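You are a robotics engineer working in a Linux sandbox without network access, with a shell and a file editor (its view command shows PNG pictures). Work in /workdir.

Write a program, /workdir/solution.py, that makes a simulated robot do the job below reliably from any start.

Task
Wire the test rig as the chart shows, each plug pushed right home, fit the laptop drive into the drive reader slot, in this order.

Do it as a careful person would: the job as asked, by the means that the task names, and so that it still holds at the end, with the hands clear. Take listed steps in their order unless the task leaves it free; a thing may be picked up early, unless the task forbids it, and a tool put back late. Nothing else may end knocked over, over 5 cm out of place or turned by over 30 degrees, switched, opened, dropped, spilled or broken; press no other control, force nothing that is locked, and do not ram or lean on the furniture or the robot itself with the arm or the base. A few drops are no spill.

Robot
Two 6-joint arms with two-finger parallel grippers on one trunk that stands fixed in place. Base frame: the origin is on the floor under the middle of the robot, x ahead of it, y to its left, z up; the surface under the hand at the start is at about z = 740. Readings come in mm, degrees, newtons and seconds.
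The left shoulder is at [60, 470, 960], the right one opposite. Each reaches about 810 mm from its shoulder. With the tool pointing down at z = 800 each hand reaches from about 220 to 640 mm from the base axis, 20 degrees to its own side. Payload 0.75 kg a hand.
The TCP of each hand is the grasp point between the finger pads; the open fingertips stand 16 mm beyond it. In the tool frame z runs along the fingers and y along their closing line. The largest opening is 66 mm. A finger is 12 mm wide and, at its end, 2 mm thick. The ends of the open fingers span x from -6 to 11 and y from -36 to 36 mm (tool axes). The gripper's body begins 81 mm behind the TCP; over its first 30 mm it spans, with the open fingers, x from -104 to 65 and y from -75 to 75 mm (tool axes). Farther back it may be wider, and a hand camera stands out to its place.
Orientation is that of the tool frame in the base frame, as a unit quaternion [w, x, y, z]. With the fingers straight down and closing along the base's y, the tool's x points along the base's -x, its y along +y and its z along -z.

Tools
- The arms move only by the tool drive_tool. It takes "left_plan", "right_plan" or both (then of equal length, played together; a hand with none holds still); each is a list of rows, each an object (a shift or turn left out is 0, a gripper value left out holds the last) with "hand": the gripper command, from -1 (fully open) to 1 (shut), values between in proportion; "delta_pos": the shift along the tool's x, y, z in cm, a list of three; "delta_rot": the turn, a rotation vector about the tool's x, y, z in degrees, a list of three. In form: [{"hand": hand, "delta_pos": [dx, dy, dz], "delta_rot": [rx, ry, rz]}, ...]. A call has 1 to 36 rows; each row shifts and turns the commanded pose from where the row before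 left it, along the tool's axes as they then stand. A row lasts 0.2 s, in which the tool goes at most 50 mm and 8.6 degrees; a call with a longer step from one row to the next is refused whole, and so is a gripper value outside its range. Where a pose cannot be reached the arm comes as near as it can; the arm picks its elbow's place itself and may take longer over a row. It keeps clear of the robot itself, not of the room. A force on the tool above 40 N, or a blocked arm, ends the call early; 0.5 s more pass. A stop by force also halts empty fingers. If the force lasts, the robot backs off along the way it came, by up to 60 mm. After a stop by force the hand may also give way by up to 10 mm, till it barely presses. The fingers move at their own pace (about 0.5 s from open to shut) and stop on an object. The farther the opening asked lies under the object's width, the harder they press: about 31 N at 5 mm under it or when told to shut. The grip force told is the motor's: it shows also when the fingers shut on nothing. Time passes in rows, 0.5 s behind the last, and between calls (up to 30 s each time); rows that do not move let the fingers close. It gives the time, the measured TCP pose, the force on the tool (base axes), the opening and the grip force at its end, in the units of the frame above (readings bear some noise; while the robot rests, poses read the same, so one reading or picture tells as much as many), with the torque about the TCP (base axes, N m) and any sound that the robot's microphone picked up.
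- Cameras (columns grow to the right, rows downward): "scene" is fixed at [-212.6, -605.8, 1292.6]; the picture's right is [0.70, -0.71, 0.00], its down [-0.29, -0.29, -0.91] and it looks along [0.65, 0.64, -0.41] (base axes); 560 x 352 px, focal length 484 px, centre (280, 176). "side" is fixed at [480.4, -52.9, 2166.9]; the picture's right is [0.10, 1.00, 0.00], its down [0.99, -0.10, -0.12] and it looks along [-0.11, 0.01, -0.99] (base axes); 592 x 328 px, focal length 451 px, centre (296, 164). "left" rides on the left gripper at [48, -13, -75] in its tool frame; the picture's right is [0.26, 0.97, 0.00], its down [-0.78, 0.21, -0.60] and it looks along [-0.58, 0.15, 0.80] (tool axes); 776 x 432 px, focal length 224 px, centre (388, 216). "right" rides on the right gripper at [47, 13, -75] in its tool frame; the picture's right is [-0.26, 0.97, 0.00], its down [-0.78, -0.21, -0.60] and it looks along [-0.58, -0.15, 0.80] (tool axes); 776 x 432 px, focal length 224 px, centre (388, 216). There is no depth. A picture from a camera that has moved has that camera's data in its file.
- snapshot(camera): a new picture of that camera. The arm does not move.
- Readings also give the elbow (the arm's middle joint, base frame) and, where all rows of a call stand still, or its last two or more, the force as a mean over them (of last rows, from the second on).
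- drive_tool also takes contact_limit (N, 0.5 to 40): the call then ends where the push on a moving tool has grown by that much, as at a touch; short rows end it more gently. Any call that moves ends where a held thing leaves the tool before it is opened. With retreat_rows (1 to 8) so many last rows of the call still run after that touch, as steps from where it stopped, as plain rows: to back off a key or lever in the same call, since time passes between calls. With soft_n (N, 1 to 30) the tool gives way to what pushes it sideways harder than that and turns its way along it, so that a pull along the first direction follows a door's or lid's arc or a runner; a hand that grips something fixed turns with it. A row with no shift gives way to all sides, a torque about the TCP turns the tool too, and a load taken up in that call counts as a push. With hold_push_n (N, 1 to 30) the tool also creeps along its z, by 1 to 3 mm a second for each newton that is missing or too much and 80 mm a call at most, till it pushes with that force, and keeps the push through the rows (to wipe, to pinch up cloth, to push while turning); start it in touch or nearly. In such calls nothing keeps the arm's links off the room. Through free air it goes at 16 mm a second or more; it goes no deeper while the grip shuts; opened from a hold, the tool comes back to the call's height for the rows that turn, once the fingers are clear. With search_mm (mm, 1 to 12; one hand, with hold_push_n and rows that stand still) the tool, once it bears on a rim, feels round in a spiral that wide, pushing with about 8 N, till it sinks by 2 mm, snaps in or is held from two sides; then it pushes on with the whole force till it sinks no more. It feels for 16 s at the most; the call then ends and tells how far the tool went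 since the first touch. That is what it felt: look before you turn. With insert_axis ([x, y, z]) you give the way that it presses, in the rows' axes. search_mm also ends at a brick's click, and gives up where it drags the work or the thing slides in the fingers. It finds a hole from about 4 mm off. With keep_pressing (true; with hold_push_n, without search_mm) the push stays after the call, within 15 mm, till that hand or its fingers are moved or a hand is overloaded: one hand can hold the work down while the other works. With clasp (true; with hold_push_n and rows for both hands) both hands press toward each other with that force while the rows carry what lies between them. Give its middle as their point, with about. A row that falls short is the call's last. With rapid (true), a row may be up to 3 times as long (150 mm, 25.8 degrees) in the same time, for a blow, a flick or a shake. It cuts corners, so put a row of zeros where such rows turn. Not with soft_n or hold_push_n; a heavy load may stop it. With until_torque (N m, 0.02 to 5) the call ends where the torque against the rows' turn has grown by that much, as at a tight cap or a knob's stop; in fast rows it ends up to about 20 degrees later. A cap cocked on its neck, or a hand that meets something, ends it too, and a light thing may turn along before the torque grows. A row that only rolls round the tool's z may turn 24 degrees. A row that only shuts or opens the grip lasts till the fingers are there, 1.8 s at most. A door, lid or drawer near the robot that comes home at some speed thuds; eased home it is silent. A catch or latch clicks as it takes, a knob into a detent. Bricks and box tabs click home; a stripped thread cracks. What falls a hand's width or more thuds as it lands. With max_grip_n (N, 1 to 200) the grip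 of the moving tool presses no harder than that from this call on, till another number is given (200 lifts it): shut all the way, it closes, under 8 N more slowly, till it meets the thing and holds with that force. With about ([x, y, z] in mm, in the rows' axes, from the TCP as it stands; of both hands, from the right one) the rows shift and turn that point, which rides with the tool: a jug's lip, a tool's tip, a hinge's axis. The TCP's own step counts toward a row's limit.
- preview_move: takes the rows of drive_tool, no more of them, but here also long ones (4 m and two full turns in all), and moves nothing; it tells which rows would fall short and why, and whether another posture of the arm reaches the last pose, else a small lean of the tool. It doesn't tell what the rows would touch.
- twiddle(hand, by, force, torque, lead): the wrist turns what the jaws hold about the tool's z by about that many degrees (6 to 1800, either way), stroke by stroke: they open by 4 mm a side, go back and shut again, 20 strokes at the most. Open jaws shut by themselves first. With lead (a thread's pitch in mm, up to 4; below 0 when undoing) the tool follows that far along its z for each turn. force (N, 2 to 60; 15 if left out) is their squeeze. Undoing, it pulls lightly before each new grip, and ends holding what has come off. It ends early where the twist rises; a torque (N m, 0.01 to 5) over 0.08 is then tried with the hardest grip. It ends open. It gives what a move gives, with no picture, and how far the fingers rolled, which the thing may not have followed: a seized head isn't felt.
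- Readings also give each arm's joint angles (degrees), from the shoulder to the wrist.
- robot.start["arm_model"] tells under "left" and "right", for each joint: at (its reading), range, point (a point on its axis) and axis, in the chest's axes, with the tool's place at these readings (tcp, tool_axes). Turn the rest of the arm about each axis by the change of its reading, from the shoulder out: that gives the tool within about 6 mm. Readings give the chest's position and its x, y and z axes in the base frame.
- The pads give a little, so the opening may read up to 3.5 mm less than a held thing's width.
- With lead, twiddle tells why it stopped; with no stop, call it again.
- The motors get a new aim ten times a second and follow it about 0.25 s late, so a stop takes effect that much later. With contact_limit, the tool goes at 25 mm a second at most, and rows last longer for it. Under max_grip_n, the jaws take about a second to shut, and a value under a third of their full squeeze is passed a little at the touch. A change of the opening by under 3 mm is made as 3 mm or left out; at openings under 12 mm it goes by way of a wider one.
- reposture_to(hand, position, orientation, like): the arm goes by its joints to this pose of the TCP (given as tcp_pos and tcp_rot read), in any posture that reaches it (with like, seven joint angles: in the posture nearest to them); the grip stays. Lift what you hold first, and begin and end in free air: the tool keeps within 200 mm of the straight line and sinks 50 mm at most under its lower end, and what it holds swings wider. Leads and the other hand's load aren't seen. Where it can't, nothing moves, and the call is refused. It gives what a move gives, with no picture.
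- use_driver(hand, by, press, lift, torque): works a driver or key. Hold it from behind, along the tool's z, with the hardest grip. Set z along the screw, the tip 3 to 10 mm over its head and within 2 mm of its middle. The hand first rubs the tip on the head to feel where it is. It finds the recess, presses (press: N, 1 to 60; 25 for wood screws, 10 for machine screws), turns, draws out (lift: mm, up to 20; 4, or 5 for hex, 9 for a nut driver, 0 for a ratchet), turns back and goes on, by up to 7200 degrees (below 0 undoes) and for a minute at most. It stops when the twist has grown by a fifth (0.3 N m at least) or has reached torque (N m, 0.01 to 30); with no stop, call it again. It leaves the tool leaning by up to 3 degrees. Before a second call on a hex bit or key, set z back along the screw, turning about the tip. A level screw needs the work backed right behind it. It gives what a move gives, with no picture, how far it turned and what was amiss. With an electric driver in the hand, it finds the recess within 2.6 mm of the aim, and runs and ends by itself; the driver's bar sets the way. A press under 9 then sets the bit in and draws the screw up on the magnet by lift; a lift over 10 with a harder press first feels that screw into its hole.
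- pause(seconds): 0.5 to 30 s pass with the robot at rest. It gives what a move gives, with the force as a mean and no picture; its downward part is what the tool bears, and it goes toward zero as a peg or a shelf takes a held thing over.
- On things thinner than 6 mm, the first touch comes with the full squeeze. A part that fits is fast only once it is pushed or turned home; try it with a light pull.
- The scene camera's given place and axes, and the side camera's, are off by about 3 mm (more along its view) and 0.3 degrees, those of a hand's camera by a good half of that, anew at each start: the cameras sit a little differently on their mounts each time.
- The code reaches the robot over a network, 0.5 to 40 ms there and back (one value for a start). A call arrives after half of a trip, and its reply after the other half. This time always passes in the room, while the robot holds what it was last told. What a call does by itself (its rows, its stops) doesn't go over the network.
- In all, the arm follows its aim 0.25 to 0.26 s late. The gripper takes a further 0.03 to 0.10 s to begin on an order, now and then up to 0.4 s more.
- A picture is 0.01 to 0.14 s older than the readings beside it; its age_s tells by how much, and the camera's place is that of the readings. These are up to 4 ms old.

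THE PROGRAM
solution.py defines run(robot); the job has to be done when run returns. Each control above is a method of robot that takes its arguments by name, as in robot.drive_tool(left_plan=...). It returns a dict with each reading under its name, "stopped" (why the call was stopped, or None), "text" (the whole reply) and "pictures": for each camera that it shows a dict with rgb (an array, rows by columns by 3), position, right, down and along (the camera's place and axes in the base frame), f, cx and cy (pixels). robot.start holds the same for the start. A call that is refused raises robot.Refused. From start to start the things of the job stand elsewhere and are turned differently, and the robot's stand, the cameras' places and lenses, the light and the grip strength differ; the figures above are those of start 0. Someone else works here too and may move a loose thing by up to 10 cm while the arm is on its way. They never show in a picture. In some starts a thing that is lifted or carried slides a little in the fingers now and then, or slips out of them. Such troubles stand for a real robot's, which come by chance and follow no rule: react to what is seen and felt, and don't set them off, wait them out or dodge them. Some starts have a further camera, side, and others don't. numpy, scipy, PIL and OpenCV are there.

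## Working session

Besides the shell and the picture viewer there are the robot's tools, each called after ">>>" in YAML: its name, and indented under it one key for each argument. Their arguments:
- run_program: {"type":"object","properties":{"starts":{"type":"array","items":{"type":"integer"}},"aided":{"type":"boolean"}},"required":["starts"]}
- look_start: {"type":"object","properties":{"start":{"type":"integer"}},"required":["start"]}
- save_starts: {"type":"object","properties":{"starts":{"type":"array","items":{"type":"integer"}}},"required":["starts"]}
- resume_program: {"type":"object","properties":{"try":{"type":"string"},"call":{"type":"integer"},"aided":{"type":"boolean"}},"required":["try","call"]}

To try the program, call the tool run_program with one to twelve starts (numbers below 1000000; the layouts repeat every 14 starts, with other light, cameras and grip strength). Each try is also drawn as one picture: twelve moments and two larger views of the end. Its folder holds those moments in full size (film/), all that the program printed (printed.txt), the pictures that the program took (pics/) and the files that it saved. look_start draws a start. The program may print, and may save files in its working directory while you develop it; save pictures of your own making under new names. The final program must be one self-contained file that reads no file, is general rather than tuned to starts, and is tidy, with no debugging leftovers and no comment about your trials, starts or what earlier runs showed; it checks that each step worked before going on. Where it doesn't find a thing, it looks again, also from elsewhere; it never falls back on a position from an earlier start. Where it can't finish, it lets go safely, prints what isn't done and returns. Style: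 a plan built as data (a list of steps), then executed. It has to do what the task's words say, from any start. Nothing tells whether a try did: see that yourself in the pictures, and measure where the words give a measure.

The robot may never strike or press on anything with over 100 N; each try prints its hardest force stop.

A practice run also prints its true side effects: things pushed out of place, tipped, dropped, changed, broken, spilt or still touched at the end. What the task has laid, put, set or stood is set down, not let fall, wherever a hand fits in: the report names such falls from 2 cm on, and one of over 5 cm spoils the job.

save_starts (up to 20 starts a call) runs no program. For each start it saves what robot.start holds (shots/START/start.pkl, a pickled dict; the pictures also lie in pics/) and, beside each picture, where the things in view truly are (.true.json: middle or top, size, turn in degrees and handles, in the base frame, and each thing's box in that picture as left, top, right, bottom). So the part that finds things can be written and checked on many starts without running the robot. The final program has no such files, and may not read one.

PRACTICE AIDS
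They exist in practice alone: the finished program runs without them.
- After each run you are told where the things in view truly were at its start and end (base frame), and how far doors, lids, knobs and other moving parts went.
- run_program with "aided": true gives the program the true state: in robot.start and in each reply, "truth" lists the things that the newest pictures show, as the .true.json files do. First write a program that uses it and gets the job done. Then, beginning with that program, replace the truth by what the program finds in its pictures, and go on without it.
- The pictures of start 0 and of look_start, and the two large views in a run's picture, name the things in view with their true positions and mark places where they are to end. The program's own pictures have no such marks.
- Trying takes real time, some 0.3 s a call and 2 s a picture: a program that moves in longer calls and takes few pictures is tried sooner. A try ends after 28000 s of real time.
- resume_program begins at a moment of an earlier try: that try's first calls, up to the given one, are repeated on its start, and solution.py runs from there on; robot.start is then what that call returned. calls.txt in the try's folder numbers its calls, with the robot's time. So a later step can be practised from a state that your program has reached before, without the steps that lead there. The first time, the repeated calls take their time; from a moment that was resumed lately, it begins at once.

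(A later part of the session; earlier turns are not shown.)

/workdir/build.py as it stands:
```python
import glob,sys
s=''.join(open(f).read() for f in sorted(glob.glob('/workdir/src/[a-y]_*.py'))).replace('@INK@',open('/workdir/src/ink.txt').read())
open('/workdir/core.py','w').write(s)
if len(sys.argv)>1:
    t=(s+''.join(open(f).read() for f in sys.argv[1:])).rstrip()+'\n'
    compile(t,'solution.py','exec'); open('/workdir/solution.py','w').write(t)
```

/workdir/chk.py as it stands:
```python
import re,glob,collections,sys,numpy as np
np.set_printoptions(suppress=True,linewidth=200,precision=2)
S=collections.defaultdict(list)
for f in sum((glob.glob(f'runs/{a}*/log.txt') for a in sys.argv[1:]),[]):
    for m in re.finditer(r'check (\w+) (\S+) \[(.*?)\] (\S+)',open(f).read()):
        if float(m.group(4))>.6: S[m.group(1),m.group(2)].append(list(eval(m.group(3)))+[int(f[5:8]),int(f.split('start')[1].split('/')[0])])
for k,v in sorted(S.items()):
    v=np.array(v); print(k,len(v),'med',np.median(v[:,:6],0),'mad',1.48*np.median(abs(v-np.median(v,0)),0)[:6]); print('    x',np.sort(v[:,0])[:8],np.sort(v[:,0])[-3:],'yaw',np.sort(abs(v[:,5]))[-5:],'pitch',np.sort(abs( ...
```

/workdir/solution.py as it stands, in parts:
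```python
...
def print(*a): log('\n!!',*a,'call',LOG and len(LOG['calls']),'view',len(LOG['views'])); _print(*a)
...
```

>>> resume_program:
  try: "028_start73"
  call: 310

```text
start 73: the program ran to its end; ended at 784 s after 163 calls; force stops 2, the hardest at 40 N; side effects: none; picture: runs/031_start73/film.png
truly, at the start (base frame, mm): black video lead middle [378.0, 200.0, 743.0]; black plug middle [430.0, 243.0, 745.0], turned -64.0 degrees; black plug middle [471.0, 160.0, 745.0], turned -63.0 degrees; red power lead middle [295.0, 96.0, 741.0]; red plug middle [357.0, 158.0, 746.0], turned -76.0 degrees; red plug middle [379.0, 70.0, 746.0], turned -76.0 degrees; blue usb lead middle [331.0, -32.0, 743.0]; blue plug middle [409.0, 7.0, 745.0], turned -95.0 degrees; blue plug middle [402.0, -84.0, 745.0], turned -95.0 degrees; green network lead middle [319.0, -212.0, 743.0]; green plug middle [405.0, -189.0, 746.0], turned -106.0 degrees; green plug middle [380.0, -278.0, 746.0], turned -106.0 degrees; laptop drive middle [455.0, -374.0, 795.0], turned -140.0 degrees; drive reader slot top [542.0, -195.0, 811.0], turned -90.0 degrees; drive holder middle [455.0, -374.0, 753.0], turned -140.0 degrees; wiring chart middle [718.0, -8.0, 873.0], turned -86.0 degrees
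truly, at the end (base frame, mm): black video lead middle [419.0, 167.0, 767.0]; black plug middle [482.0, 245.0, 778.0], turned -90.0 degrees; black plug middle [482.0, 70.0, 778.0], turned -90.0 degrees; red power lead middle [409.0, 80.0, 772.0]; red plug middle [484.0, 134.0, 779.0], turned -89.0 degrees; red plug middle [484.0, 27.0, 778.0], turned -90.0 degrees; blue usb lead middle [413.0, -128.0, 764.0]; blue plug middle [484.0, -57.0, 778.0], turned -90.0 degrees; blue plug middle [484.0, -195.0, 778.0], turned -90.0 degrees; green network lead middle [423.0, -198.0, 765.0]; green plug middle [486.0, -99.0, 778.0], turned -88.0 degrees; green plug middle [487.0, -291.0, 778.0], turned -90.0 degrees; laptop drive middle [542.0, -196.0, 861.0], turned -90.0 degrees; drive reader slot top [542.0, -195.0, 811.0], turned -90.0 degrees; drive holder middle [455.0, -374.0, 753.0], turned -140.0 degrees; battery shell middle [346.0, -545.0, 747.0], turned -2.0 degrees
```

```bash
cd /workdir && ls && wc -l src/*.py && python build.py src/y_dbg.txt && python -c "import solution; print('ok')"
```

```text
an1.py
an10.py
an11.py
an12.py
an13.py
an14.py
an15.py
an16.py
an17.py
an18.py
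an19.py
an2.py
an20.py
an21.py
an22.py
an23.py
an24.py
an25.py
an26.py
an27.py
an28.py
an29.py
an3.py
an30.py
an31.py
an32.py
an33.py
an34.py
an35.py
an36.py
an37.py
an38.py
an4.py
an40.py
an41.py
an42.py
an43.py
an44.py
an5.py
an50.py
an51.py
an52.py
an53.py
an54.py
an55.py
an6.py
an7.py
an8.py
an9.py
bm1.py
bm2.py
bm3.py
bm4.py
build.py
chk.py
core.py
dat.py
e1.py
e2.py
e3.py
e4.py
e5.py
e6.py
explib.py
final.py
fing1.py
fing2.py
fing3.py
hb.py
kin.py
log.txt
mkhb.py
mkink.py
pics
runs
shots
sm.py
solution.py
src
start0
t1.py
tmp
tools.py
vp.py
vv.py
  192 src/a_base.py
  164 src/b_rig.py
  278 src/c_arm.py
  163 src/d_plug.py
   37 src/e_drive.py
  779 src/f_job.py
 1613 total
ok
```

>>> run_program:
  starts: [73,87,115,129,97,88,89,90,91,92,93,94]

```text
start 73: the program ran to its end; ended at 610 s after 365 calls; force stops 0; side effects: none; picture: runs/032_start73/film.png
truly, at the start (base frame, mm): black video lead middle [378.0, 200.0, 743.0]; black plug middle [430.0, 243.0, 745.0], turned -64.0 degrees; black plug middle [471.0, 160.0, 745.0], turned -63.0 degrees; red power lead middle [295.0, 96.0, 741.0]; red plug middle [357.0, 158.0, 746.0], turned -76.0 degrees; red plug middle [379.0, 70.0, 746.0], turned -76.0 degrees; blue usb lead middle [331.0, -32.0, 743.0]; blue plug middle [409.0, 7.0, 745.0], turned -95.0 degrees; blue plug middle [402.0, -84.0, 745.0], turned -95.0 degrees; green network lead middle [319.0, -212.0, 743.0]; green plug middle [405.0, -189.0, 746.0], turned -106.0 degrees; green plug middle [380.0, -278.0, 746.0], turned -106.0 degrees; laptop drive middle [455.0, -374.0, 795.0], turned -140.0 degrees; drive reader slot top [542.0, -195.0, 811.0], turned -90.0 degrees; drive holder middle [455.0, -374.0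, 753.0], turned -140.0 degrees; wiring chart middle [718.0, -8.0, 873.0], turned -86.0 degrees
truly, at the end (base frame, mm): black video lead middle [418.0, 169.0, 766.0]; black plug middle [482.0, 245.0, 778.0], turned -90.0 degrees; black plug middle [482.0, 69.0, 778.0], turned -90.0 degrees; red power lead middle [409.0, 80.0, 772.0]; red plug middle [484.0, 134.0, 778.0], turned -90.0 degrees; red plug middle [484.0, 27.0, 778.0], turned -89.0 degrees; blue usb lead middle [415.0, -128.0, 769.0]; blue plug middle [484.0, -57.0, 778.0], turned -90.0 degrees; blue plug middle [484.0, -195.0, 778.0], turned -90.0 degrees; green network lead middle [419.0, -191.0, 769.0]; green plug middle [487.0, -99.0, 778.0], turned -90.0 degrees; green plug middle [487.0, -291.0, 778.0], turned -90.0 degrees; laptop drive middle [541.0, -196.0, 861.0], turned -90.0 degrees; drive reader slot top [542.0, -195.0, 811.0], turned -90.0 degrees; drive holder middle [454.0, -375.0, 753.0], turned -140.0 degrees; battery shell middle [346.0, -545.0, 747.0], turned -2.0 degrees
Trouble with plug 7 of 8: a cable lies across a red plug

start 87: the program ran to its end; ended at 616 s after 374 calls; force stops 0; side effects: none; picture: runs/032_start87/film.png
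truly, at the start (base frame, mm): black video lead middle [378.0, 200.0, 743.0]; black plug middle [430.0, 243.0, 745.0], turned -64.0 degrees; black plug middle [471.0, 160.0, 745.0], turned -64.0 degrees; red power lead middle [295.0, 96.0, 741.0]; red plug middle [357.0, 158.0, 746.0], turned -76.0 degrees; red plug middle [379.0, 70.0, 746.0], turned -76.0 degrees; blue usb lead middle [331.0, -32.0, 743.0]; blue plug middle [409.0, 7.0, 745.0], turned -95.0 degrees; blue plug middle [402.0, -85.0, 745.0], turned -95.0 degrees; green network lead middle [319.0, -212.0, 743.0]; green plug middle [405.0, -189.0, 746.0], turned -106.0 degrees; green plug middle [380.0, -278.0, 746.0], turned -106.0 degrees; laptop drive middle [455.0, -375.0, 795.0], turned -140.0 degrees; drive reader slot top [541.0, -195.0, 811.0], turned -90.0 degrees; drive holder middle [455.0, -375.0, 753.0], turned -140.0 degrees; battery shell middle [346.0, -545.0, 747.0], turned -2.0 degrees
truly, at the end (base frame, mm): black video lead middle [418.0, 169.0, 766.0]; black plug middle [482.0, 245.0, 779.0], turned -90.0 degrees; black plug middle [482.0, 70.0, 778.0], turned -91.0 degrees; red power lead middle [409.0, 80.0, 772.0]; red plug middle [484.0, 134.0, 779.0], turned -90.0 degrees; red plug middle [484.0, 27.0, 778.0], turned -90.0 degrees; blue usb lead middle [415.0, -131.0, 770.0]; blue plug middle [484.0, -57.0, 778.0], turned -90.0 degrees; blue plug middle [484.0, -195.0, 778.0], turned -90.0 degrees; green network lead middle [417.0, -192.0, 767.0]; green plug middle [486.0, -99.0, 778.0], turned -90.0 degrees; green plug middle [487.0, -291.0, 778.0], turned -90.0 degrees; laptop drive middle [541.0, -196.0, 861.0], turned -90.0 degrees; drive reader slot top [541.0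, -195.0, 811.0], turned -90.0 degrees; drive holder middle [454.0, -375.0, 753.0], turned -140.0 degrees; battery shell middle [346.0, -545.0, 747.0], turned -2.0 degrees

start 115: the program ran to its end; ended at 800 s after 486 calls; force stops 2, the hardest at 40 N; side effects: none; picture: runs/032_start115/film.png
truly, at the start (base frame, mm): black video lead middle [378.0, 200.0, 743.0]; black plug middle [430.0, 243.0, 745.0], turned -64.0 degrees; black plug middle [471.0, 160.0, 745.0], turned -64.0 degrees; red power lead middle [295.0, 96.0, 741.0]; red plug middle [357.0, 158.0, 746.0], turned -76.0 degrees; red plug middle [379.0, 70.0, 746.0], turned -76.0 degrees; blue usb lead middle [331.0, -32.0, 743.0]; blue plug middle [409.0, 7.0, 745.0], turned -95.0 degrees; blue plug middle [402.0, -85.0, 745.0], turned -95.0 degrees; green network lead middle [319.0, -212.0, 743.0]; green plug middle [405.0, -189.0, 746.0], turned -106.0 degrees; green plug middle [380.0, -278.0, 746.0], turned -106.0 degrees; laptop drive middle [455.0, -375.0, 795.0], turned -140.0 degrees; drive reader slot top [541.0, -195.0, 811.0], turned -90.0 degrees; drive holder middle [455.0, -375.0, 753.0], turned -140.0 degrees; wiring chart middle [718.0, -9.0, 873.0], turned -86.0 degrees
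truly, at the end (base frame, mm): black video lead middle [417.0, 163.0, 765.0]; black plug middle [482.0, 245.0, 779.0], turned -90.0 degrees; black plug middle [482.0, 69.0, 778.0], turned -91.0 degrees; red power lead middle [409.0, 78.0, 772.0]; red plug middle [484.0, 134.0, 778.0], turned -89.0 degrees; red plug middle [484.0, 27.0, 778.0], turned -91.0 degrees; blue usb lead middle [415.0, -128.0, 769.0]; blue plug middle [484.0, -57.0, 778.0], turned -90.0 degrees; blue plug middle [484.0, -195.0, 778.0], turned -90.0 degrees; green network lead middle [419.0, -191.0, 769.0]; green plug middle [486.0, -99.0, 778.0], turned -90.0 degrees; green plug middle [487.0, -291.0, 778.0], turned -90.0 degrees; laptop drive middle [541.0, -195.0, 861.0], turned -90.0 degrees; drive reader slot top [541.0, -195.0, 811.0], turned -90.0 degrees; drive holder middle [455.0, -375.0, 753.0], turned -140.0 degrees; battery shell middle [346.0, -545.0, 747.0], turned -2.0 degrees

start 129: the program ran to its end; ended at 643 s after 381 calls; force stops 1, the hardest at 40 N; side effects: none; picture: runs/032_start129/film.png
truly, at the start (base frame, mm): black video lead middle [378.0, 200.0, 743.0]; black plug middle [430.0, 243.0, 745.0], turned -64.0 degrees; black plug middle [471.0, 160.0, 745.0], turned -63.0 degrees; red power lead middle [295.0, 96.0, 741.0]; red plug middle [357.0, 158.0, 746.0], turned -76.0 degrees; red plug middle [379.0, 70.0, 746.0], turned -76.0 degrees; blue usb lead middle [331.0, -32.0, 743.0]; blue plug middle [409.0, 7.0, 745.0], turned -95.0 degrees; blue plug middle [402.0, -84.0, 745.0], turned -95.0 degrees; green network lead middle [319.0, -212.0, 743.0]; green plug middle [405.0, -189.0, 746.0], turned -106.0 degrees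; green plug middle [380.0, -278.0, 746.0], turned -106.0 degrees; laptop drive middle [455.0, -374.0, 795.0], turned -140.0 degrees; drive reader slot top [542.0, -195.0, 811.0], turned -90.0 degrees; drive holder middle [455.0, -374.0, 753.0], turned -140.0 degrees
truly, at the end (base frame, mm): black video lead middle [419.0, 168.0, 764.0]; black plug middle [482.0, 245.0, 778.0], turned -90.0 degrees; black plug middle [482.0, 69.0, 778.0], turned -90.0 degrees; red power lead middle [409.0, 80.0, 772.0]; red plug middle [484.0, 134.0, 778.0], turned -90.0 degrees; red plug middle [484.0, 27.0, 778.0], turned -90.0 degrees; blue usb lead middle [412.0, -126.0, 770.0]; blue plug middle [484.0, -57.0, 778.0], turned -90.0 degrees; blue plug middle [484.0, -195.0, 778.0], turned -90.0 degrees; green network lead middle [421.0, -197.0, 767.0]; green plug middle [486.0, -99.0, 777.0], turned -90.0 degrees; green plug middle [487.0, -291.0, 778.0], turned -90.0 degrees; laptop drive middle [542.0, -196.0, 861.0], turned -91.0 degrees; drive reader slot top [542.0, -195.0, 811.0], turned -90.0 degrees; drive holder middle [455.0, -374.0, 753.0], turned -140.0 degrees; battery shell middle [346.0, -545.0, 747.0], turned -2.0 degrees
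Trouble with plug 1 of 8: a plug has slid too far in the fingers

start 97: the program ran to its end; ended at 609 s after 371 calls; force stops 1, the hardest at 40 N; side effects: none; picture: runs/032_start97/film.png
truly, at the start (base frame, mm): black video lead middle [387.0, 317.0, 743.0]; black plug middle [475.0, 322.0, 745.0], turned -118.0 degrees; black plug middle [432.0, 241.0, 745.0], turned -118.0 degrees; red power lead middle [376.0, 83.0, 743.0]; red plug middle [432.0, 151.0, 746.0], turned -71.0 degrees; red plug middle [462.0, 64.0, 746.0], turned -71.0 degrees; blue usb lead middle [355.0, -5.0, 744.0]; blue plug middle [442.0, 6.0, 746.0], turned -114.0 degrees; blue plug middle [404.0, -80.0, 745.0], turned -116.0 degrees; green network lead middle [389.0, -181.0, 743.0]; green plug middle [477.0, -172.0, 746.0], turned -116.0 degrees; green plug middle [440.0, -256.0, 746.0], turned -115.0 degrees; laptop drive middle [438.0, -402.0, 795.0], turned -145.0 degrees; drive reader slot top [541.0, -195.0, 811.0], turned -90.0 degrees; drive holder middle [438.0, -402.0, 753.0], turned -145.0 degrees; battery shell middle [346.0, -545.0, 747.0], turned -2.0 degrees
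truly, at the end (base frame, mm): black video lead middle [416.0, 156.0, 771.0]; black plug middle [482.0, 245.0, 778.0], turned -90.0 degrees; black plug middle [483.0, 69.0, 778.0], turned -90.0 degrees; red power lead middle [409.0, 80.0, 769.0]; red plug middle [483.0, 134.0, 779.0], turned -89.0 degrees; red plug middle [484.0, 27.0, 778.0], turned -91.0 degrees; blue usb lead middle [411.0, -126.0, 770.0]; blue plug middle [483.0, -57.0, 778.0], turned -89.0 degrees; blue plug middle [483.0, -195.0, 778.0], turned -90.0 degrees; green network lead middle [421.0, -195.0, 768.0]; green plug middle [486.0, -99.0, 778.0], turned -89.0 degrees; green plug middle [487.0, -291.0, 778.0], turned -90.0 degrees; laptop drive middle [542.0, -196.0, 861.0], turned -91.0 degrees; drive reader slot top [541.0, -195.0, 811.0], turned -90.0 degrees; drive holder middle [437.0, -402.0, 753.0], turned -145.0 degrees; battery shell middle [346.0, -545.0, 747.0], turned -2.0 degrees

start 88: the program ran to its end; ended at 572 s after 347 calls; force stops 2, the hardest at 40 N; side effects: none; picture: runs/032_start88/film.png
truly, at the start (base frame, mm): black video lead middle [329.0, 288.0, 743.0]; black plug middle [411.0, 319.0, 745.0], turned -101.0 degrees; black plug middle [393.0, 229.0, 745.0], turned -101.0 degrees; red power lead middle [351.0, 98.0, 743.0]; red plug middle [428.0, 142.0, 746.0], turned -92.0 degrees; red plug middle [425.0, 50.0, 746.0], turned -92.0 degrees; blue usb lead middle [366.0, -73.0, 743.0]; blue plug middle [439.0, -22.0, 745.0], turned -87.0 degrees; blue plug middle [444.0, -114.0, 745.0], turned -87.0 degrees; green network lead middle [345.0, -213.0, 743.0]; green plug middle [435.0, -212.0, 746.0], turned -120.0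 degrees; green plug middle [388.0, -291.0, 746.0], turned -120.0 degrees; laptop drive middle [435.0, -405.0, 795.0], turned -126.0 degrees; drive reader slot top [541.0, -195.0, 811.0], turned -90.0 degrees; drive holder middle [435.0, -405.0, 753.0], turned -126.0 degrees
truly, at the end (base frame, mm): black video lead middle [416.0, 155.0, 770.0]; black plug middle [483.0, 245.0, 778.0], turned -90.0 degrees; black plug middle [482.0, 69.0, 778.0], turned -90.0 degrees; red power lead middle [410.0, 80.0, 769.0]; red plug middle [484.0, 134.0, 778.0], turned -90.0 degrees; red plug middle [484.0, 27.0, 778.0], turned -89.0 degrees; blue usb lead middle [415.0, -129.0, 769.0]; blue plug middle [484.0, -57.0, 778.0], turned -90.0 degrees; blue plug middle [483.0, -195.0, 778.0], turned -90.0 degrees; green network lead middle [419.0, -192.0, 769.0]; green plug middle [486.0, -99.0, 778.0], turned -89.0 degrees; green plug middle [486.0, -291.0, 778.0], turned -90.0 degrees; laptop drive middle [542.0, -196.0, 861.0], turned -91.0 degrees; drive reader slot top [541.0, -195.0, 811.0], turned -90.0 degrees; drive holder middle [435.0, -405.0, 753.0], turned -126.0 degrees; battery shell middle [346.0, -545.0, 747.0], turned -2.0 degrees

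start 89: the program ran to its end; ended at 538 s after 326 calls; force stops 0; side effects: none; picture: runs/032_start89/film.png
truly, at the start (base frame, mm): black video lead middle [386.0, 192.0, 743.0]; black plug middle [453.0, 249.0, 745.0], turned -81.0 degrees; black plug middle [468.0, 158.0, 745.0], turned -81.0 degrees; red power lead middle [304.0, 137.0, 742.0]; red plug middle [390.0, 157.0, 746.0], turned -108.0 degrees; red plug middle [362.0, 70.0, 746.0], turned -108.0 degrees; blue usb lead middle [339.0, -50.0, 743.0]; blue plug middle [411.0, 1.0, 745.0], turned -86.0 degrees; blue plug middle [417.0, -90.0, 745.0], turned -86.0 degrees; green network lead middle [332.0, -230.0, 743.0]; green plug middle [380.0, -155.0, 746.0], turned -63.0 degrees; green plug middle [421.0, -237.0, 746.0], turned -63.0 degrees; laptop drive middle [421.0, -398.0, 795.0], turned -125.0 degrees; drive reader slot top [542.0, -195.0, 811.0], turned -90.0 degrees; drive holder middle [421.0, -398.0, 753.0], turned -125.0 degrees; battery shell middle [346.0, -545.0, 747.0], turned -2.0 degrees
truly, at the end (base frame, mm): black video lead middle [416.0, 156.0, 768.0]; black plug middle [482.0, 245.0, 778.0], turned -90.0 degrees; black plug middle [482.0, 70.0, 778.0], turned -91.0 degrees; red power lead middle [409.0, 81.0, 770.0]; red plug middle [484.0, 134.0, 778.0], turned -90.0 degrees; red plug middle [484.0, 28.0, 778.0], turned -91.0 degrees; blue usb lead middle [412.0, -126.0, 769.0]; blue plug middle [484.0, -57.0, 778.0], turned -90.0 degrees; blue plug middle [483.0, -195.0, 777.0], turned -90.0 degrees; green network lead middle [422.0, -197.0, 767.0]; green plug middle [487.0, -99.0, 778.0], turned -90.0 degrees; green plug middle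 [487.0, -291.0, 778.0], turned -90.0 degrees; laptop drive middle [541.0, -196.0, 861.0], turned -91.0 degrees; drive reader slot top [542.0, -195.0, 811.0], turned -90.0 degrees; drive holder middle [421.0, -399.0, 753.0], turned -125.0 degrees; battery shell middle [346.0, -545.0, 747.0], turned -2.0 degrees

start 90: the program ran to its end; ended at 578 s after 353 calls; force stops 2, the hardest at 40 N; side effects: none; picture: runs/032_start90/film.png
truly, at the start (base frame, mm): black video lead middle [354.0, 210.0, 743.0]; black plug middle [409.0, 279.0, 745.0], turned -70.0 degrees; black plug middle [441.0, 193.0, 745.0], turned -70.0 degrees; red power lead middle [401.0, 30.0, 743.0]; red plug middle [478.0, 73.0, 746.0], turned -92.0 degrees; red plug middle [474.0, -19.0, 746.0], turned -92.0 degrees; blue usb lead middle [353.0, 2.0, 744.0]; blue plug middle [439.0, 20.0, 745.0], turned -109.0 degrees; blue plug middle [408.0, -66.0, 745.0], turned -110.0 degrees; green network lead middle [339.0, -220.0, 743.0]; green plug middle [398.0, -152.0, 746.0], turned -72.0 degrees; green plug middle [427.0, -239.0, 746.0], turned -72.0 degrees; laptop drive middle [428.0, -371.0, 795.0], turned -111.0 degrees; drive reader slot top [541.0, -195.0, 811.0], turned -90.0 degrees; drive holder middle [428.0, -371.0, 753.0], turned -111.0 degrees; wiring chart middle [704.0, 14.0, 873.0], turned -92.0 degrees
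truly, at the end (base frame, mm): black plug middle [482.0, 245.0, 778.0], turned -90.0 degrees; black plug middle [482.0, 69.0, 778.0], turned -91.0 degrees; red power lead middle [409.0, 80.0, 769.0]; red plug middle [484.0, 27.0, 778.0], turned -91.0 degrees; blue usb lead middle [411.0, -127.0, 770.0]; blue plug middle [484.0, -57.0, 778.0], turned -90.0 degrees; blue plug middle [484.0, -195.0, 778.0], turned -90.0 degrees; green network lead middle [421.0, -198.0, 767.0]; green plug middle [486.0, -99.0, 778.0], turned -88.0 degrees; green plug middle [486.0, -291.0, 778.0], turned -91.0 degrees; laptop drive middle [541.0, -195.0, 861.0], turned -91.0 degrees; drive reader slot top [541.0, -195.0, 811.0], turned -90.0 degrees; drive holder middle [426.0, -370.0, 753.0], turned -110.0 degrees; battery shell middle [346.0, -545.0, 747.0], turned -2.0 degrees; caddy middle [417.0, 625.0, 755.0], turned -90.0 degrees

start 91: the program ran to its end; ended at 571 s after 349 calls; force stops 0; side effects: none; picture: runs/032_start91/film.png
truly, at the start (base frame, mm): black video lead middle [354.0, 203.0, 743.0]; black plug middle [393.0, 282.0, 745.0], turned -58.0 degrees; black plug middle [442.0, 204.0, 745.0], turned -58.0 degrees; red power lead middle [302.0, 106.0, 742.0]; red plug middle [386.0, 129.0, 746.0], turned -106.0 degrees; red plug middle [361.0, 42.0, 746.0], turned -106.0 degrees; blue usb lead middle [376.0, -71.0, 743.0]; blue plug middle [440.0, -12.0, 745.0], turned -79.0 degrees; blue plug middle [458.0, -102.0, 745.0], turned -79.0 degrees; green network lead middle [387.0, -260.0, 743.0]; green plug middle [475.0, -243.0, 746.0], turned -110.0 degrees; green plug middle [444.0, -330.0, 746.0], turned -110.0 degrees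; laptop drive middle [430.0, -404.0, 795.0], turned -162.0 degrees; drive reader slot top [541.0, -195.0, 811.0], turned -90.0 degrees; drive holder middle [430.0, -404.0, 753.0], turned -162.0 degrees; wiring chart middle [693.0, -93.0, 873.0], turned -91.0 degrees
truly, at the end (base frame, mm): black video lead middle [415.0, 156.0, 771.0]; black plug middle [482.0, 245.0, 778.0], turned -90.0 degrees; black plug middle [482.0, 70.0, 778.0], turned -92.0 degrees; red power lead middle [409.0, 81.0, 769.0]; red plug middle [484.0, 134.0, 778.0], turned -91.0 degrees; red plug middle [484.0, 27.0, 778.0], turned -91.0 degrees; blue usb lead middle [412.0, -127.0, 767.0]; blue plug middle [483.0, -57.0, 778.0], turned -90.0 degrees; blue plug middle [484.0, -195.0, 778.0], turned -90.0 degrees; green network lead middle [421.0, -194.0, 772.0]; green plug middle [487.0, -99.0, 778.0], turned -90.0 degrees; green plug middle [486.0, -291.0, 778.0], turned -91.0 degrees; laptop drive middle [542.0, -196.0, 861.0], turned -92.0 degrees; drive reader slot top [541.0, -195.0, 811.0], turned -90.0 degrees; drive holder middle [430.0, -404.0, 753.0], turned -162.0 degrees; battery shell middle [346.0, -545.0, 747.0], turned -2.0 degrees

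start 92: the program ran to its end; ended at 559 s after 339 calls; force stops 0; side effects: none; picture: runs/032_start92/film.png
truly, at the start (base frame, mm): black video lead middle [352.0, 322.0, 743.0]; black plug middle [436.0, 348.0, 745.0], turned -104.0 degrees; black plug middle [413.0, 259.0, 745.0], turned -104.0 degrees; red power lead middle [351.0, 55.0, 743.0]; red plug middle [419.0, 112.0, 746.0], turned -81.0 degrees; red plug middle [433.0, 21.0, 746.0], turned -81.0 degrees; blue usb lead middle [334.0, -108.0, 744.0]; blue plug middle [419.0, -46.0, 745.0], turned -76.0 degrees; blue plug middle [399.0, -163.0, 749.0], turned -94.0 degrees; green network lead middle [360.0, -187.0, 743.0]; green plug middle [457.0, -186.0, 746.0], turned -117.0 degrees; green plug middle [391.0, -272.0, 746.0], turned -127.0 degrees; laptop drive middle [401.0, -390.0, 795.0], turned -144.0 degrees; drive reader slot top [542.0, -195.0, 811.0], turned -90.0 degrees; drive holder middle [401.0, -390.0, 753.0], turned -144.0 degrees; battery shell middle [346.0, -545.0, 747.0], turned -2.0 degrees
truly, at the end (base frame, mm): black video lead middle [416.0, 156.0, 771.0]; black plug middle [482.0, 245.0, 778.0], turned -90.0 degrees; black plug middle [482.0, 70.0, 778.0], turned -90.0 degrees; red power lead middle [409.0, 81.0, 769.0]; red plug middle [484.0, 134.0, 778.0], turned -90.0 degrees; red plug middle [484.0, 27.0, 779.0], turned -90.0 degrees; blue usb lead middle [415.0, -128.0, 769.0]; blue plug middle [483.0, -57.0, 778.0], turned -90.0 degrees; blue plug middle [484.0, -195.0, 778.0], turned -90.0 degrees; green network lead middle [420.0, -191.0, 769.0]; green plug middle [487.0, -99.0, 778.0], turned -90.0 degrees; green plug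 middle [487.0, -291.0, 778.0], turned -90.0 degrees; laptop drive middle [541.0, -196.0, 861.0], turned -91.0 degrees; drive reader slot top [542.0, -195.0, 811.0], turned -90.0 degrees; drive holder middle [401.0, -390.0, 753.0], turned -144.0 degrees; battery shell middle [346.0, -545.0, 747.0], turned -2.0 degrees

start 93: the program ran to its end; ended at 564 s after 344 calls; force stops 1, the hardest at 40 N; side effects: none; picture: runs/032_start93/film.png
truly, at the start (base frame, mm): black video lead middle [387.0, 153.0, 743.0]; black plug middle [431.0, 230.0, 745.0], turned -61.0 degrees; black plug middle [475.0, 149.0, 745.0], turned -61.0 degrees; red power lead middle [374.0, -48.0, 743.0]; red plug middle [449.0, -1.0, 746.0], turned -89.0 degrees; red plug middle [450.0, -93.0, 746.0], turned -89.0 degrees; blue usb lead middle [369.0, -219.0, 745.0]; blue plug middle [428.0, -142.0, 745.0], turned -75.0 degrees; blue plug middle [452.0, -231.0, 745.0], turned -75.0 degrees; green network lead middle [344.0, -336.0, 743.0]; green plug middle [386.0, -257.0, 746.0], turned -58.0 degrees; green plug middle [434.0, -335.0, 746.0], turned -58.0 degrees; laptop drive middle [400.0, -434.0, 795.0], turned -132.0 degrees; drive reader slot top [541.0, -245.0, 811.0], turned -90.0 degrees; drive holder middle [400.0, -434.0, 753.0], turned -132.0 degrees; battery shell middle [346.0, -595.0, 747.0], turned -2.0 degrees
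truly, at the end (base frame, mm): black video lead middle [416.0, 106.0, 770.0]; black plug middle [482.0, 195.0, 778.0], turned -90.0 degrees; black plug middle [482.0, 19.0, 778.0], turned -90.0 degrees; red power lead middle [409.0, 30.0, 767.0]; red plug middle [484.0, 84.0, 777.0], turned -90.0 degrees; red plug middle [484.0, -23.0, 778.0], turned -90.0 degrees; blue usb lead middle [409.0, -187.0, 772.0]; blue plug middle [484.0, -107.0, 778.0], turned -90.0 degrees; blue plug middle [484.0, -245.0, 778.0], turned -90.0 degrees; green network lead middle [421.0, -244.0, 767.0]; green plug middle [487.0, -149.0, 778.0], turned -90.0 degrees; green plug middle [487.0, -341.0, 778.0], turned -90.0 degrees; laptop drive middle [542.0, -245.0, 861.0], turned -90.0 degrees; drive reader slot top [541.0, -245.0, 811.0], turned -90.0 degrees; drive holder middle [400.0, -434.0, 753.0], turned -133.0 degrees; caddy middle [417.0, 575.0, 755.0], turned -90.0 degrees

start 94: the program ran to its end; ended at 543 s after 328 calls; force stops 1, the hardest at 40 N; side effects: none; picture: runs/032_start94/film.png
truly, at the start (base frame, mm): black video lead middle [384.0, 248.0, 743.0]; black plug middle [469.0, 267.0, 745.0], turned -109.0 degrees; black plug middle [440.0, 180.0, 745.0], turned -109.0 degrees; red power lead middle [328.0, 79.0, 743.0]; red plug middle [396.0, 135.0, 746.0], turned -83.0 degrees; red plug middle [408.0, 43.0, 746.0], turned -83.0 degrees; blue usb lead middle [395.0, -40.0, 743.0]; blue plug middle [473.0, 1.0, 745.0], turned -93.0 degrees; blue plug middle [467.0, -90.0, 745.0], turned -93.0 degrees; green network lead middle [297.0, -183.0, 742.0]; green plug middle [380.0, -150.0, 746.0], turned -99.0 degrees; green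 plug middle [365.0, -241.0, 746.0], turned -99.0 degrees; laptop drive middle [437.0, -380.0, 795.0], turned -97.0 degrees; drive reader slot top [541.0, -195.0, 811.0], turned -90.0 degrees; drive holder middle [437.0, -380.0, 753.0], turned -97.0 degrees; wiring chart middle [699.0, -115.0, 873.0], turned -85.0 degrees
truly, at the end (base frame, mm): black video lead middle [416.0, 156.0, 770.0]; black plug middle [482.0, 245.0, 778.0], turned -90.0 degrees; black plug middle [482.0, 69.0, 778.0], turned -90.0 degrees; red power lead middle [409.0, 80.0, 767.0]; red plug middle [484.0, 134.0, 778.0], turned -90.0 degrees; red plug middle [484.0, 27.0, 778.0], turned -91.0 degrees; blue usb lead middle [412.0, -126.0, 770.0]; blue plug middle [484.0, -57.0, 778.0], turned -90.0 degrees; blue plug middle [484.0, -195.0, 778.0], turned -90.0 degrees; green network lead middle [422.0, -197.0, 767.0]; green plug middle [487.0, -99.0, 778.0], turned -90.0 degrees; green plug middle [486.0, -291.0, 778.0], turned -90.0 degrees; laptop drive middle [541.0, -196.0, 861.0], turned -91.0 degrees; drive reader slot top [541.0, -195.0, 811.0], turned -90.0 degrees; drive holder middle [437.0, -380.0, 753.0], turned -97.0 degrees; battery shell middle [346.0, -545.0, 747.0], turned -2.0 degrees
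```

```bash
cd /workdir && python chk.py 032; python sm.py 032_start115 | head -150
```

```text
('black', '264.0') 13 med [-0.6  0.2  0.   0.   0.  -0.3] mad [0.3  0.15 0.15 0.15 0.3  0.3 ]
    x [-0.8 -0.8 -0.7 -0.6 -0.6 -0.6 -0.6 -0.5] [-0.4 -0.4 -0.2] yaw [0.4 0.5 0.5 0.5 1.4] pitch [0.4 0.6 0.7]
('black', '440.0') 13 med [-0.5 -0.6  0.3 -0.5  0.8  0.2] mad [0.3  0.15 0.15 0.3  0.44 0.15]
    x [-0.9 -0.8 -0.8 -0.7 -0.6 -0.6 -0.5 -0.5] [-0.3 -0.2 -0.1] yaw [0.3 0.3 0.4 0.4 0.4] pitch [1.3 1.4 2.1]
('blue', '0.0') 13 med [-0.6  0.   0.2  0.6  0.7 -0.1] mad [0.15 0.15 0.   0.15 0.15 0.15]
    x [-0.8 -0.8 -0.7 -0.7 -0.7 -0.6 -0.6 -0.6] [-0.5 -0.5 -0.3] yaw [0.2 0.2 0.3 0.3 0.6] pitch [0.8 0.9 1.1]
('blue', '138.0') 13 med [-0.7 -0.2  0.3  0.8  0.7  0. ] mad [0.15 0.15 0.15 0.3  0.3  0.15]
    x [-0.9 -0.8 -0.8 -0.7 -0.7 -0.7 -0.7 -0.6] [-0.5 -0.5 -0.4] yaw [0.1 0.1 0.1 0.4 0.6] pitch [1. 1. 1.]
('green', '-96.0') 13 med [-0.5  0.1  0.1  0.7  0.4 -0.3] mad [0.15 0.15 0.   0.3  0.   0.15]
    x [-0.8 -0.7 -0.6 -0.6 -0.6 -0.5 -0.5 -0.5] [-0.5 -0.4 -0.2] yaw [0.3 0.3 0.4 0.5 0.8] pitch [0.6 0.7 0.7]
('green', '96.0') 13 med [-0.5 -0.2  0.   0.5  0.5  0.2] mad [0.3  0.15 0.15 0.15 0.   0.3 ]
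    x [-0.9 -0.8 -0.8 -0.7 -0.6 -0.5 -0.5 -0.5] [-0.2 -0.2 -0.1] yaw [0.3 0.4 0.9 1.  1.2] pitch [0.5 0.5 0.5]
('red', '222.0') 13 med [ 1.4  0.1 -0.1  0.  -0.3 -0.3] mad [0.74 0.15 0.   0.   0.15 0.44]
    x [0.8 0.9 1.2 1.2 1.3 1.4 1.4 1.6] [2.1 2.1 2.1] yaw [0.6 0.6 0.7 0.7 0.8] pitch [0.5 0.6 0.7]
('red', '329.0') 15 med [ 1.  -0.1 -0.1  0.  -0.2  0.3] mad [0.74 0.   0.15 0.   0.44 0.15]
    x [-1.7 -1.2 -1.   0.8  0.8  1.   1.   1. ] [1.5 1.6 1.6] yaw [0.4 0.6 0.8 0.9 1.4] pitch [0.7 0.8 0.9]
##### 032_start115 gre96 blu0 blu0 blu138 gre-96 red222 bla264 red329 red329 red329 bla440 bla440 resred | drive grips 1 lowerings 1 ['[0.1,-1.7,0.0,0.0,-0.1,0.8] 1.00'] ['wired 8 t 799.7']
== green 96 ([-82.0,2.6],-16) t=58 hazard [0.0,0.7] view 13
 grasp right cost 0.0 [-16.1,0.0,12.5] 25 48
 above [-0.2,-0.1,-0.0,0.5,-0.1,-0.4] 1.00
 near [-0.1,-0.3,-0.2,-1.0,0.1,-0.6] 1.00
 down [0.3,0.7,-0.2,0.3,-0.1,0.5] grip 14.1
  hold 1.00 [1.9,-0.1,0.6,-0.3,-1.6,1.0]   hold 1.00 [-0.0,0.2,-0.0,0.1,-0.2,-0.0] 
  at [96.0,0.0] [-1.4,1.2,0.7] [0.0,-2.2,1.2] [1.1,-0.1,0.1] 3.4/15 3.4/18 3.7/25 NOSNAP
  hold 1.00 [-0.4,-0.0,-0.2,-0.1,0.7,-0.4]   hold 1.00 [-0.3,-0.2,0.3,-0.1,0.4,-0.4] 
  at [96.0,0.0] [-1.6,-0.2,-0.3] [-0.5,1.0,-1.1] [1.7,0.1,-0.5] 4.0/8 5.1/20 8.1/22 10.0/26 14.1/25 snap
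== blue 0 ([-81.9,109.7],-4) t=124 hazard [0.7,0.7] view 20
 grasp right cost -0.1 [-16.1,0.0,14.0] 25 48
 tow right [-126.1,113.4] 4.5 -10 [-26.0,15.0,0.0] to [-109.5,115.6] -16
 down [0.2,0.7,0.4,-0.8,0.4,-0.3] grip 2.3
== black 264 ([-13.3,362.1],27) t=353 hazard [0.0,0.0] view 42
 grasp left cost 0.0 [-16.1,0.0,13.5] 25 48
 above [-0.4,0.1,0.6,0.4,-0.6,0.0] 1.00
 near [0.5,0.6,-0.3,2.0,-1.7,0.3] 0.99
 down [-0.2,0.5,-0.8,0.3,0.4,-0.2] grip 18.9
  hold 1.00 [-0.2,0.0,1.4,0.1,1.3,1.4]   hold 0.96 [0.1,0.3,0.1,0.2,0.1,0.4] 
  at [264.0,0.0] [-2.4,0.4,0.1] [0.6,1.7,1.7] [1.2,-0.7,0.1] 2.6/15 4.3/23 5.2/31 5.7/35 5.9/30 6.0/35 5.9/2 NOSNAP STOP
  hold 0.98 [-0.2,-0.0,0.2,-0.2,-0.2,-0.2]   hold 0.96 [0.2,0.0,-0.1,0.0,-0.3,-0.1] 
  at [264.0,0.0] [-2.8,1.5,-0.7] [0.1,-0.6,-0.2] [0.9,-1.1,-0.1] 1.1/12 1.1/18 1.1/24 NOSNAP
  hold 0.98 [-0.2,-0.1,0.1,-0.1,0.3,-0.0]   hold 0.98 [0.2,0.1,-0.1,0.1,-0.2,-0.1] 
  at [264.0,-1.4] [-2.5,0.5,-0.5] [0.1,0.3,-0.2] [1.4,-1.1,1.4] 1.7/26 3.2/26 5.0/29 5.8/31 9.9/27 snap
== red 329 ([-130.5,358.9],62) t=444 hazard [0.0,0.0] view 51
 grasp left cost -0.0 [-16.1,0.0,13.2] 25 48
 tow left [-140.7,340.0] 11.7 62 [-0.0,-55.0,0.0] to [-130.5,303.9] 62
 down [-0.3,0.4,0.5,0.4,0.0,0.1] grip 10.7
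== red 329 ([-131.9,306.4],59) t=474 hazard [0.0,0.0] view 53
 grasp left cost -0.0 [-16.1,0.0,13.2] 25 48
 tow left [-151.1,274.3] 7.3 59 [-0.0,-30.0,0.0] to [-141.7,280.6] 75
 down [1.5,-0.3,-0.1,0.9,0.3,-0.1] grip 5.7
== black 440 ([-54.3,348.5],33) t=553 hazard [6.7,6.7] view 61
 grasp left cost -0.1 [-16.1,0.0,13.5] 25 48
 tow left [-57.2,346.6] 19.3 33 [0.0,55.0,0.0] to [-54.3,403.5] 33
 down [0.4,-0.2,0.6,-0.1,-0.6,-0.0] grip 18.9
 wide [-1.2,-0.3,-0.2,0.1,-0.8,1.4] 0.83
 wide [-1.0,-0.4,-0.3,-0.1,-0.9,0.9] 1.00
 wide [-1.3,0.8,-0.1,0.4,-3.9,3.3] 0.77
== reseat red 329
 grasp left cost -0.0 [-16.1,0.0,13.2] 25 48
 above [-0.6,0.1,0.1,0.2,-2.8,0.3] 1.00
 near [-0.9,-0.0,0.5,-0.6,-4.5,0.1] 1.00
 down [-0.3,0.5,0.5,-0.1,-0.2,0.0] grip 10.5
  hold 1.00 [1.5,-0.3,-1.3,-0.0,-0.2,-0.8]   hold 1.00 [-0.1,-0.2,0.1,0.0,-0.1,-0.1] 
  at [329.0,0.0] [-1.7,0.0,0.5] [-0.1,-0.4,-0.9] [1.7,-0.5,0.2] 3.3/12 5.3/20 6.6/26 7.7/29 11.4/22 snap
```

View /workdir/runs/032_start90/film.png

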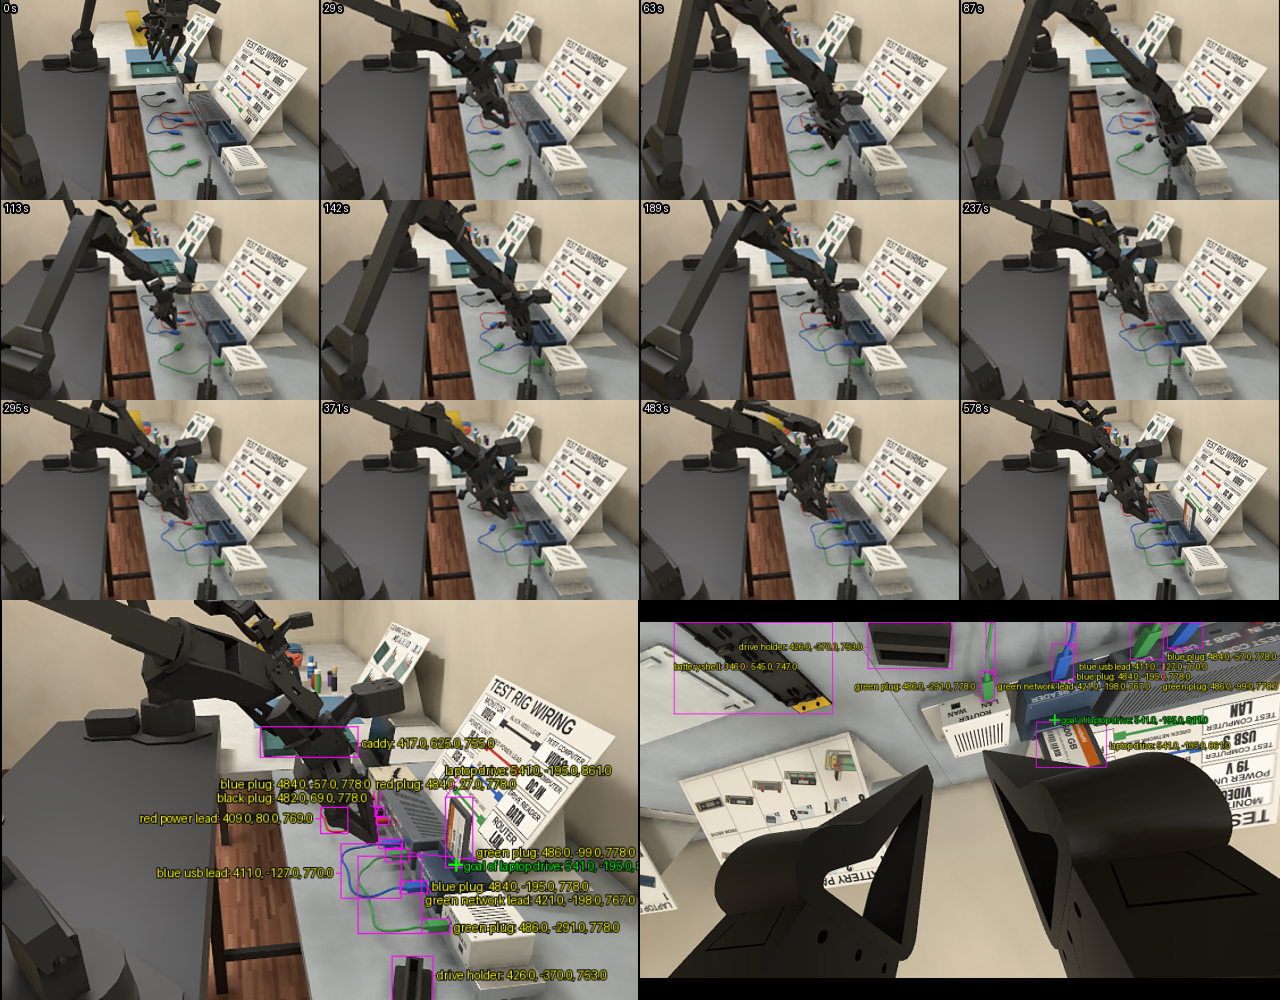

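```bash
cd /workdir && tail -30 runs/032_start90/printed.txt | cut -c1-200; ls runs/032_start90 | head -80 | tr '\n' ' '; cat vv.py
```

```text
calls.txt film film.png log.pkl log.txt pics printed.txt solution.py # usage: vv.py cols zoom run:id,id run:id ...
import sys
from tools import *
import glob
n=int(sys.argv[1]); k=float(sys.argv[2]); ims=[]
for a in sys.argv[3:]:
    r,ids=a.split(':'); r=glob.glob(f'/workdir/runs/{r}')[0].split('/')[-1]; V=runlog(r)['views']
    if ids=='': print([(i,v['tag']) for i,v in enumerate(V)]); continue
    for i in map(int,ids.split(',')):
        im=rgb_of(V[i])
        im=up(im[40:270,258:518][::-1,::-1],k) if k>1 else cv2.resize(im[::-1,::-1][100:,100:700],None,fx=k,fy=k,interpolation=cv2.INTER_AREA)
        ims.append(label((255*(im/255.)**.75).astype('u1'),f"{r[4:]} {i} {V[i]['tag']}"))
if ims: save('tmp/f.png',grid(ims,n))
```

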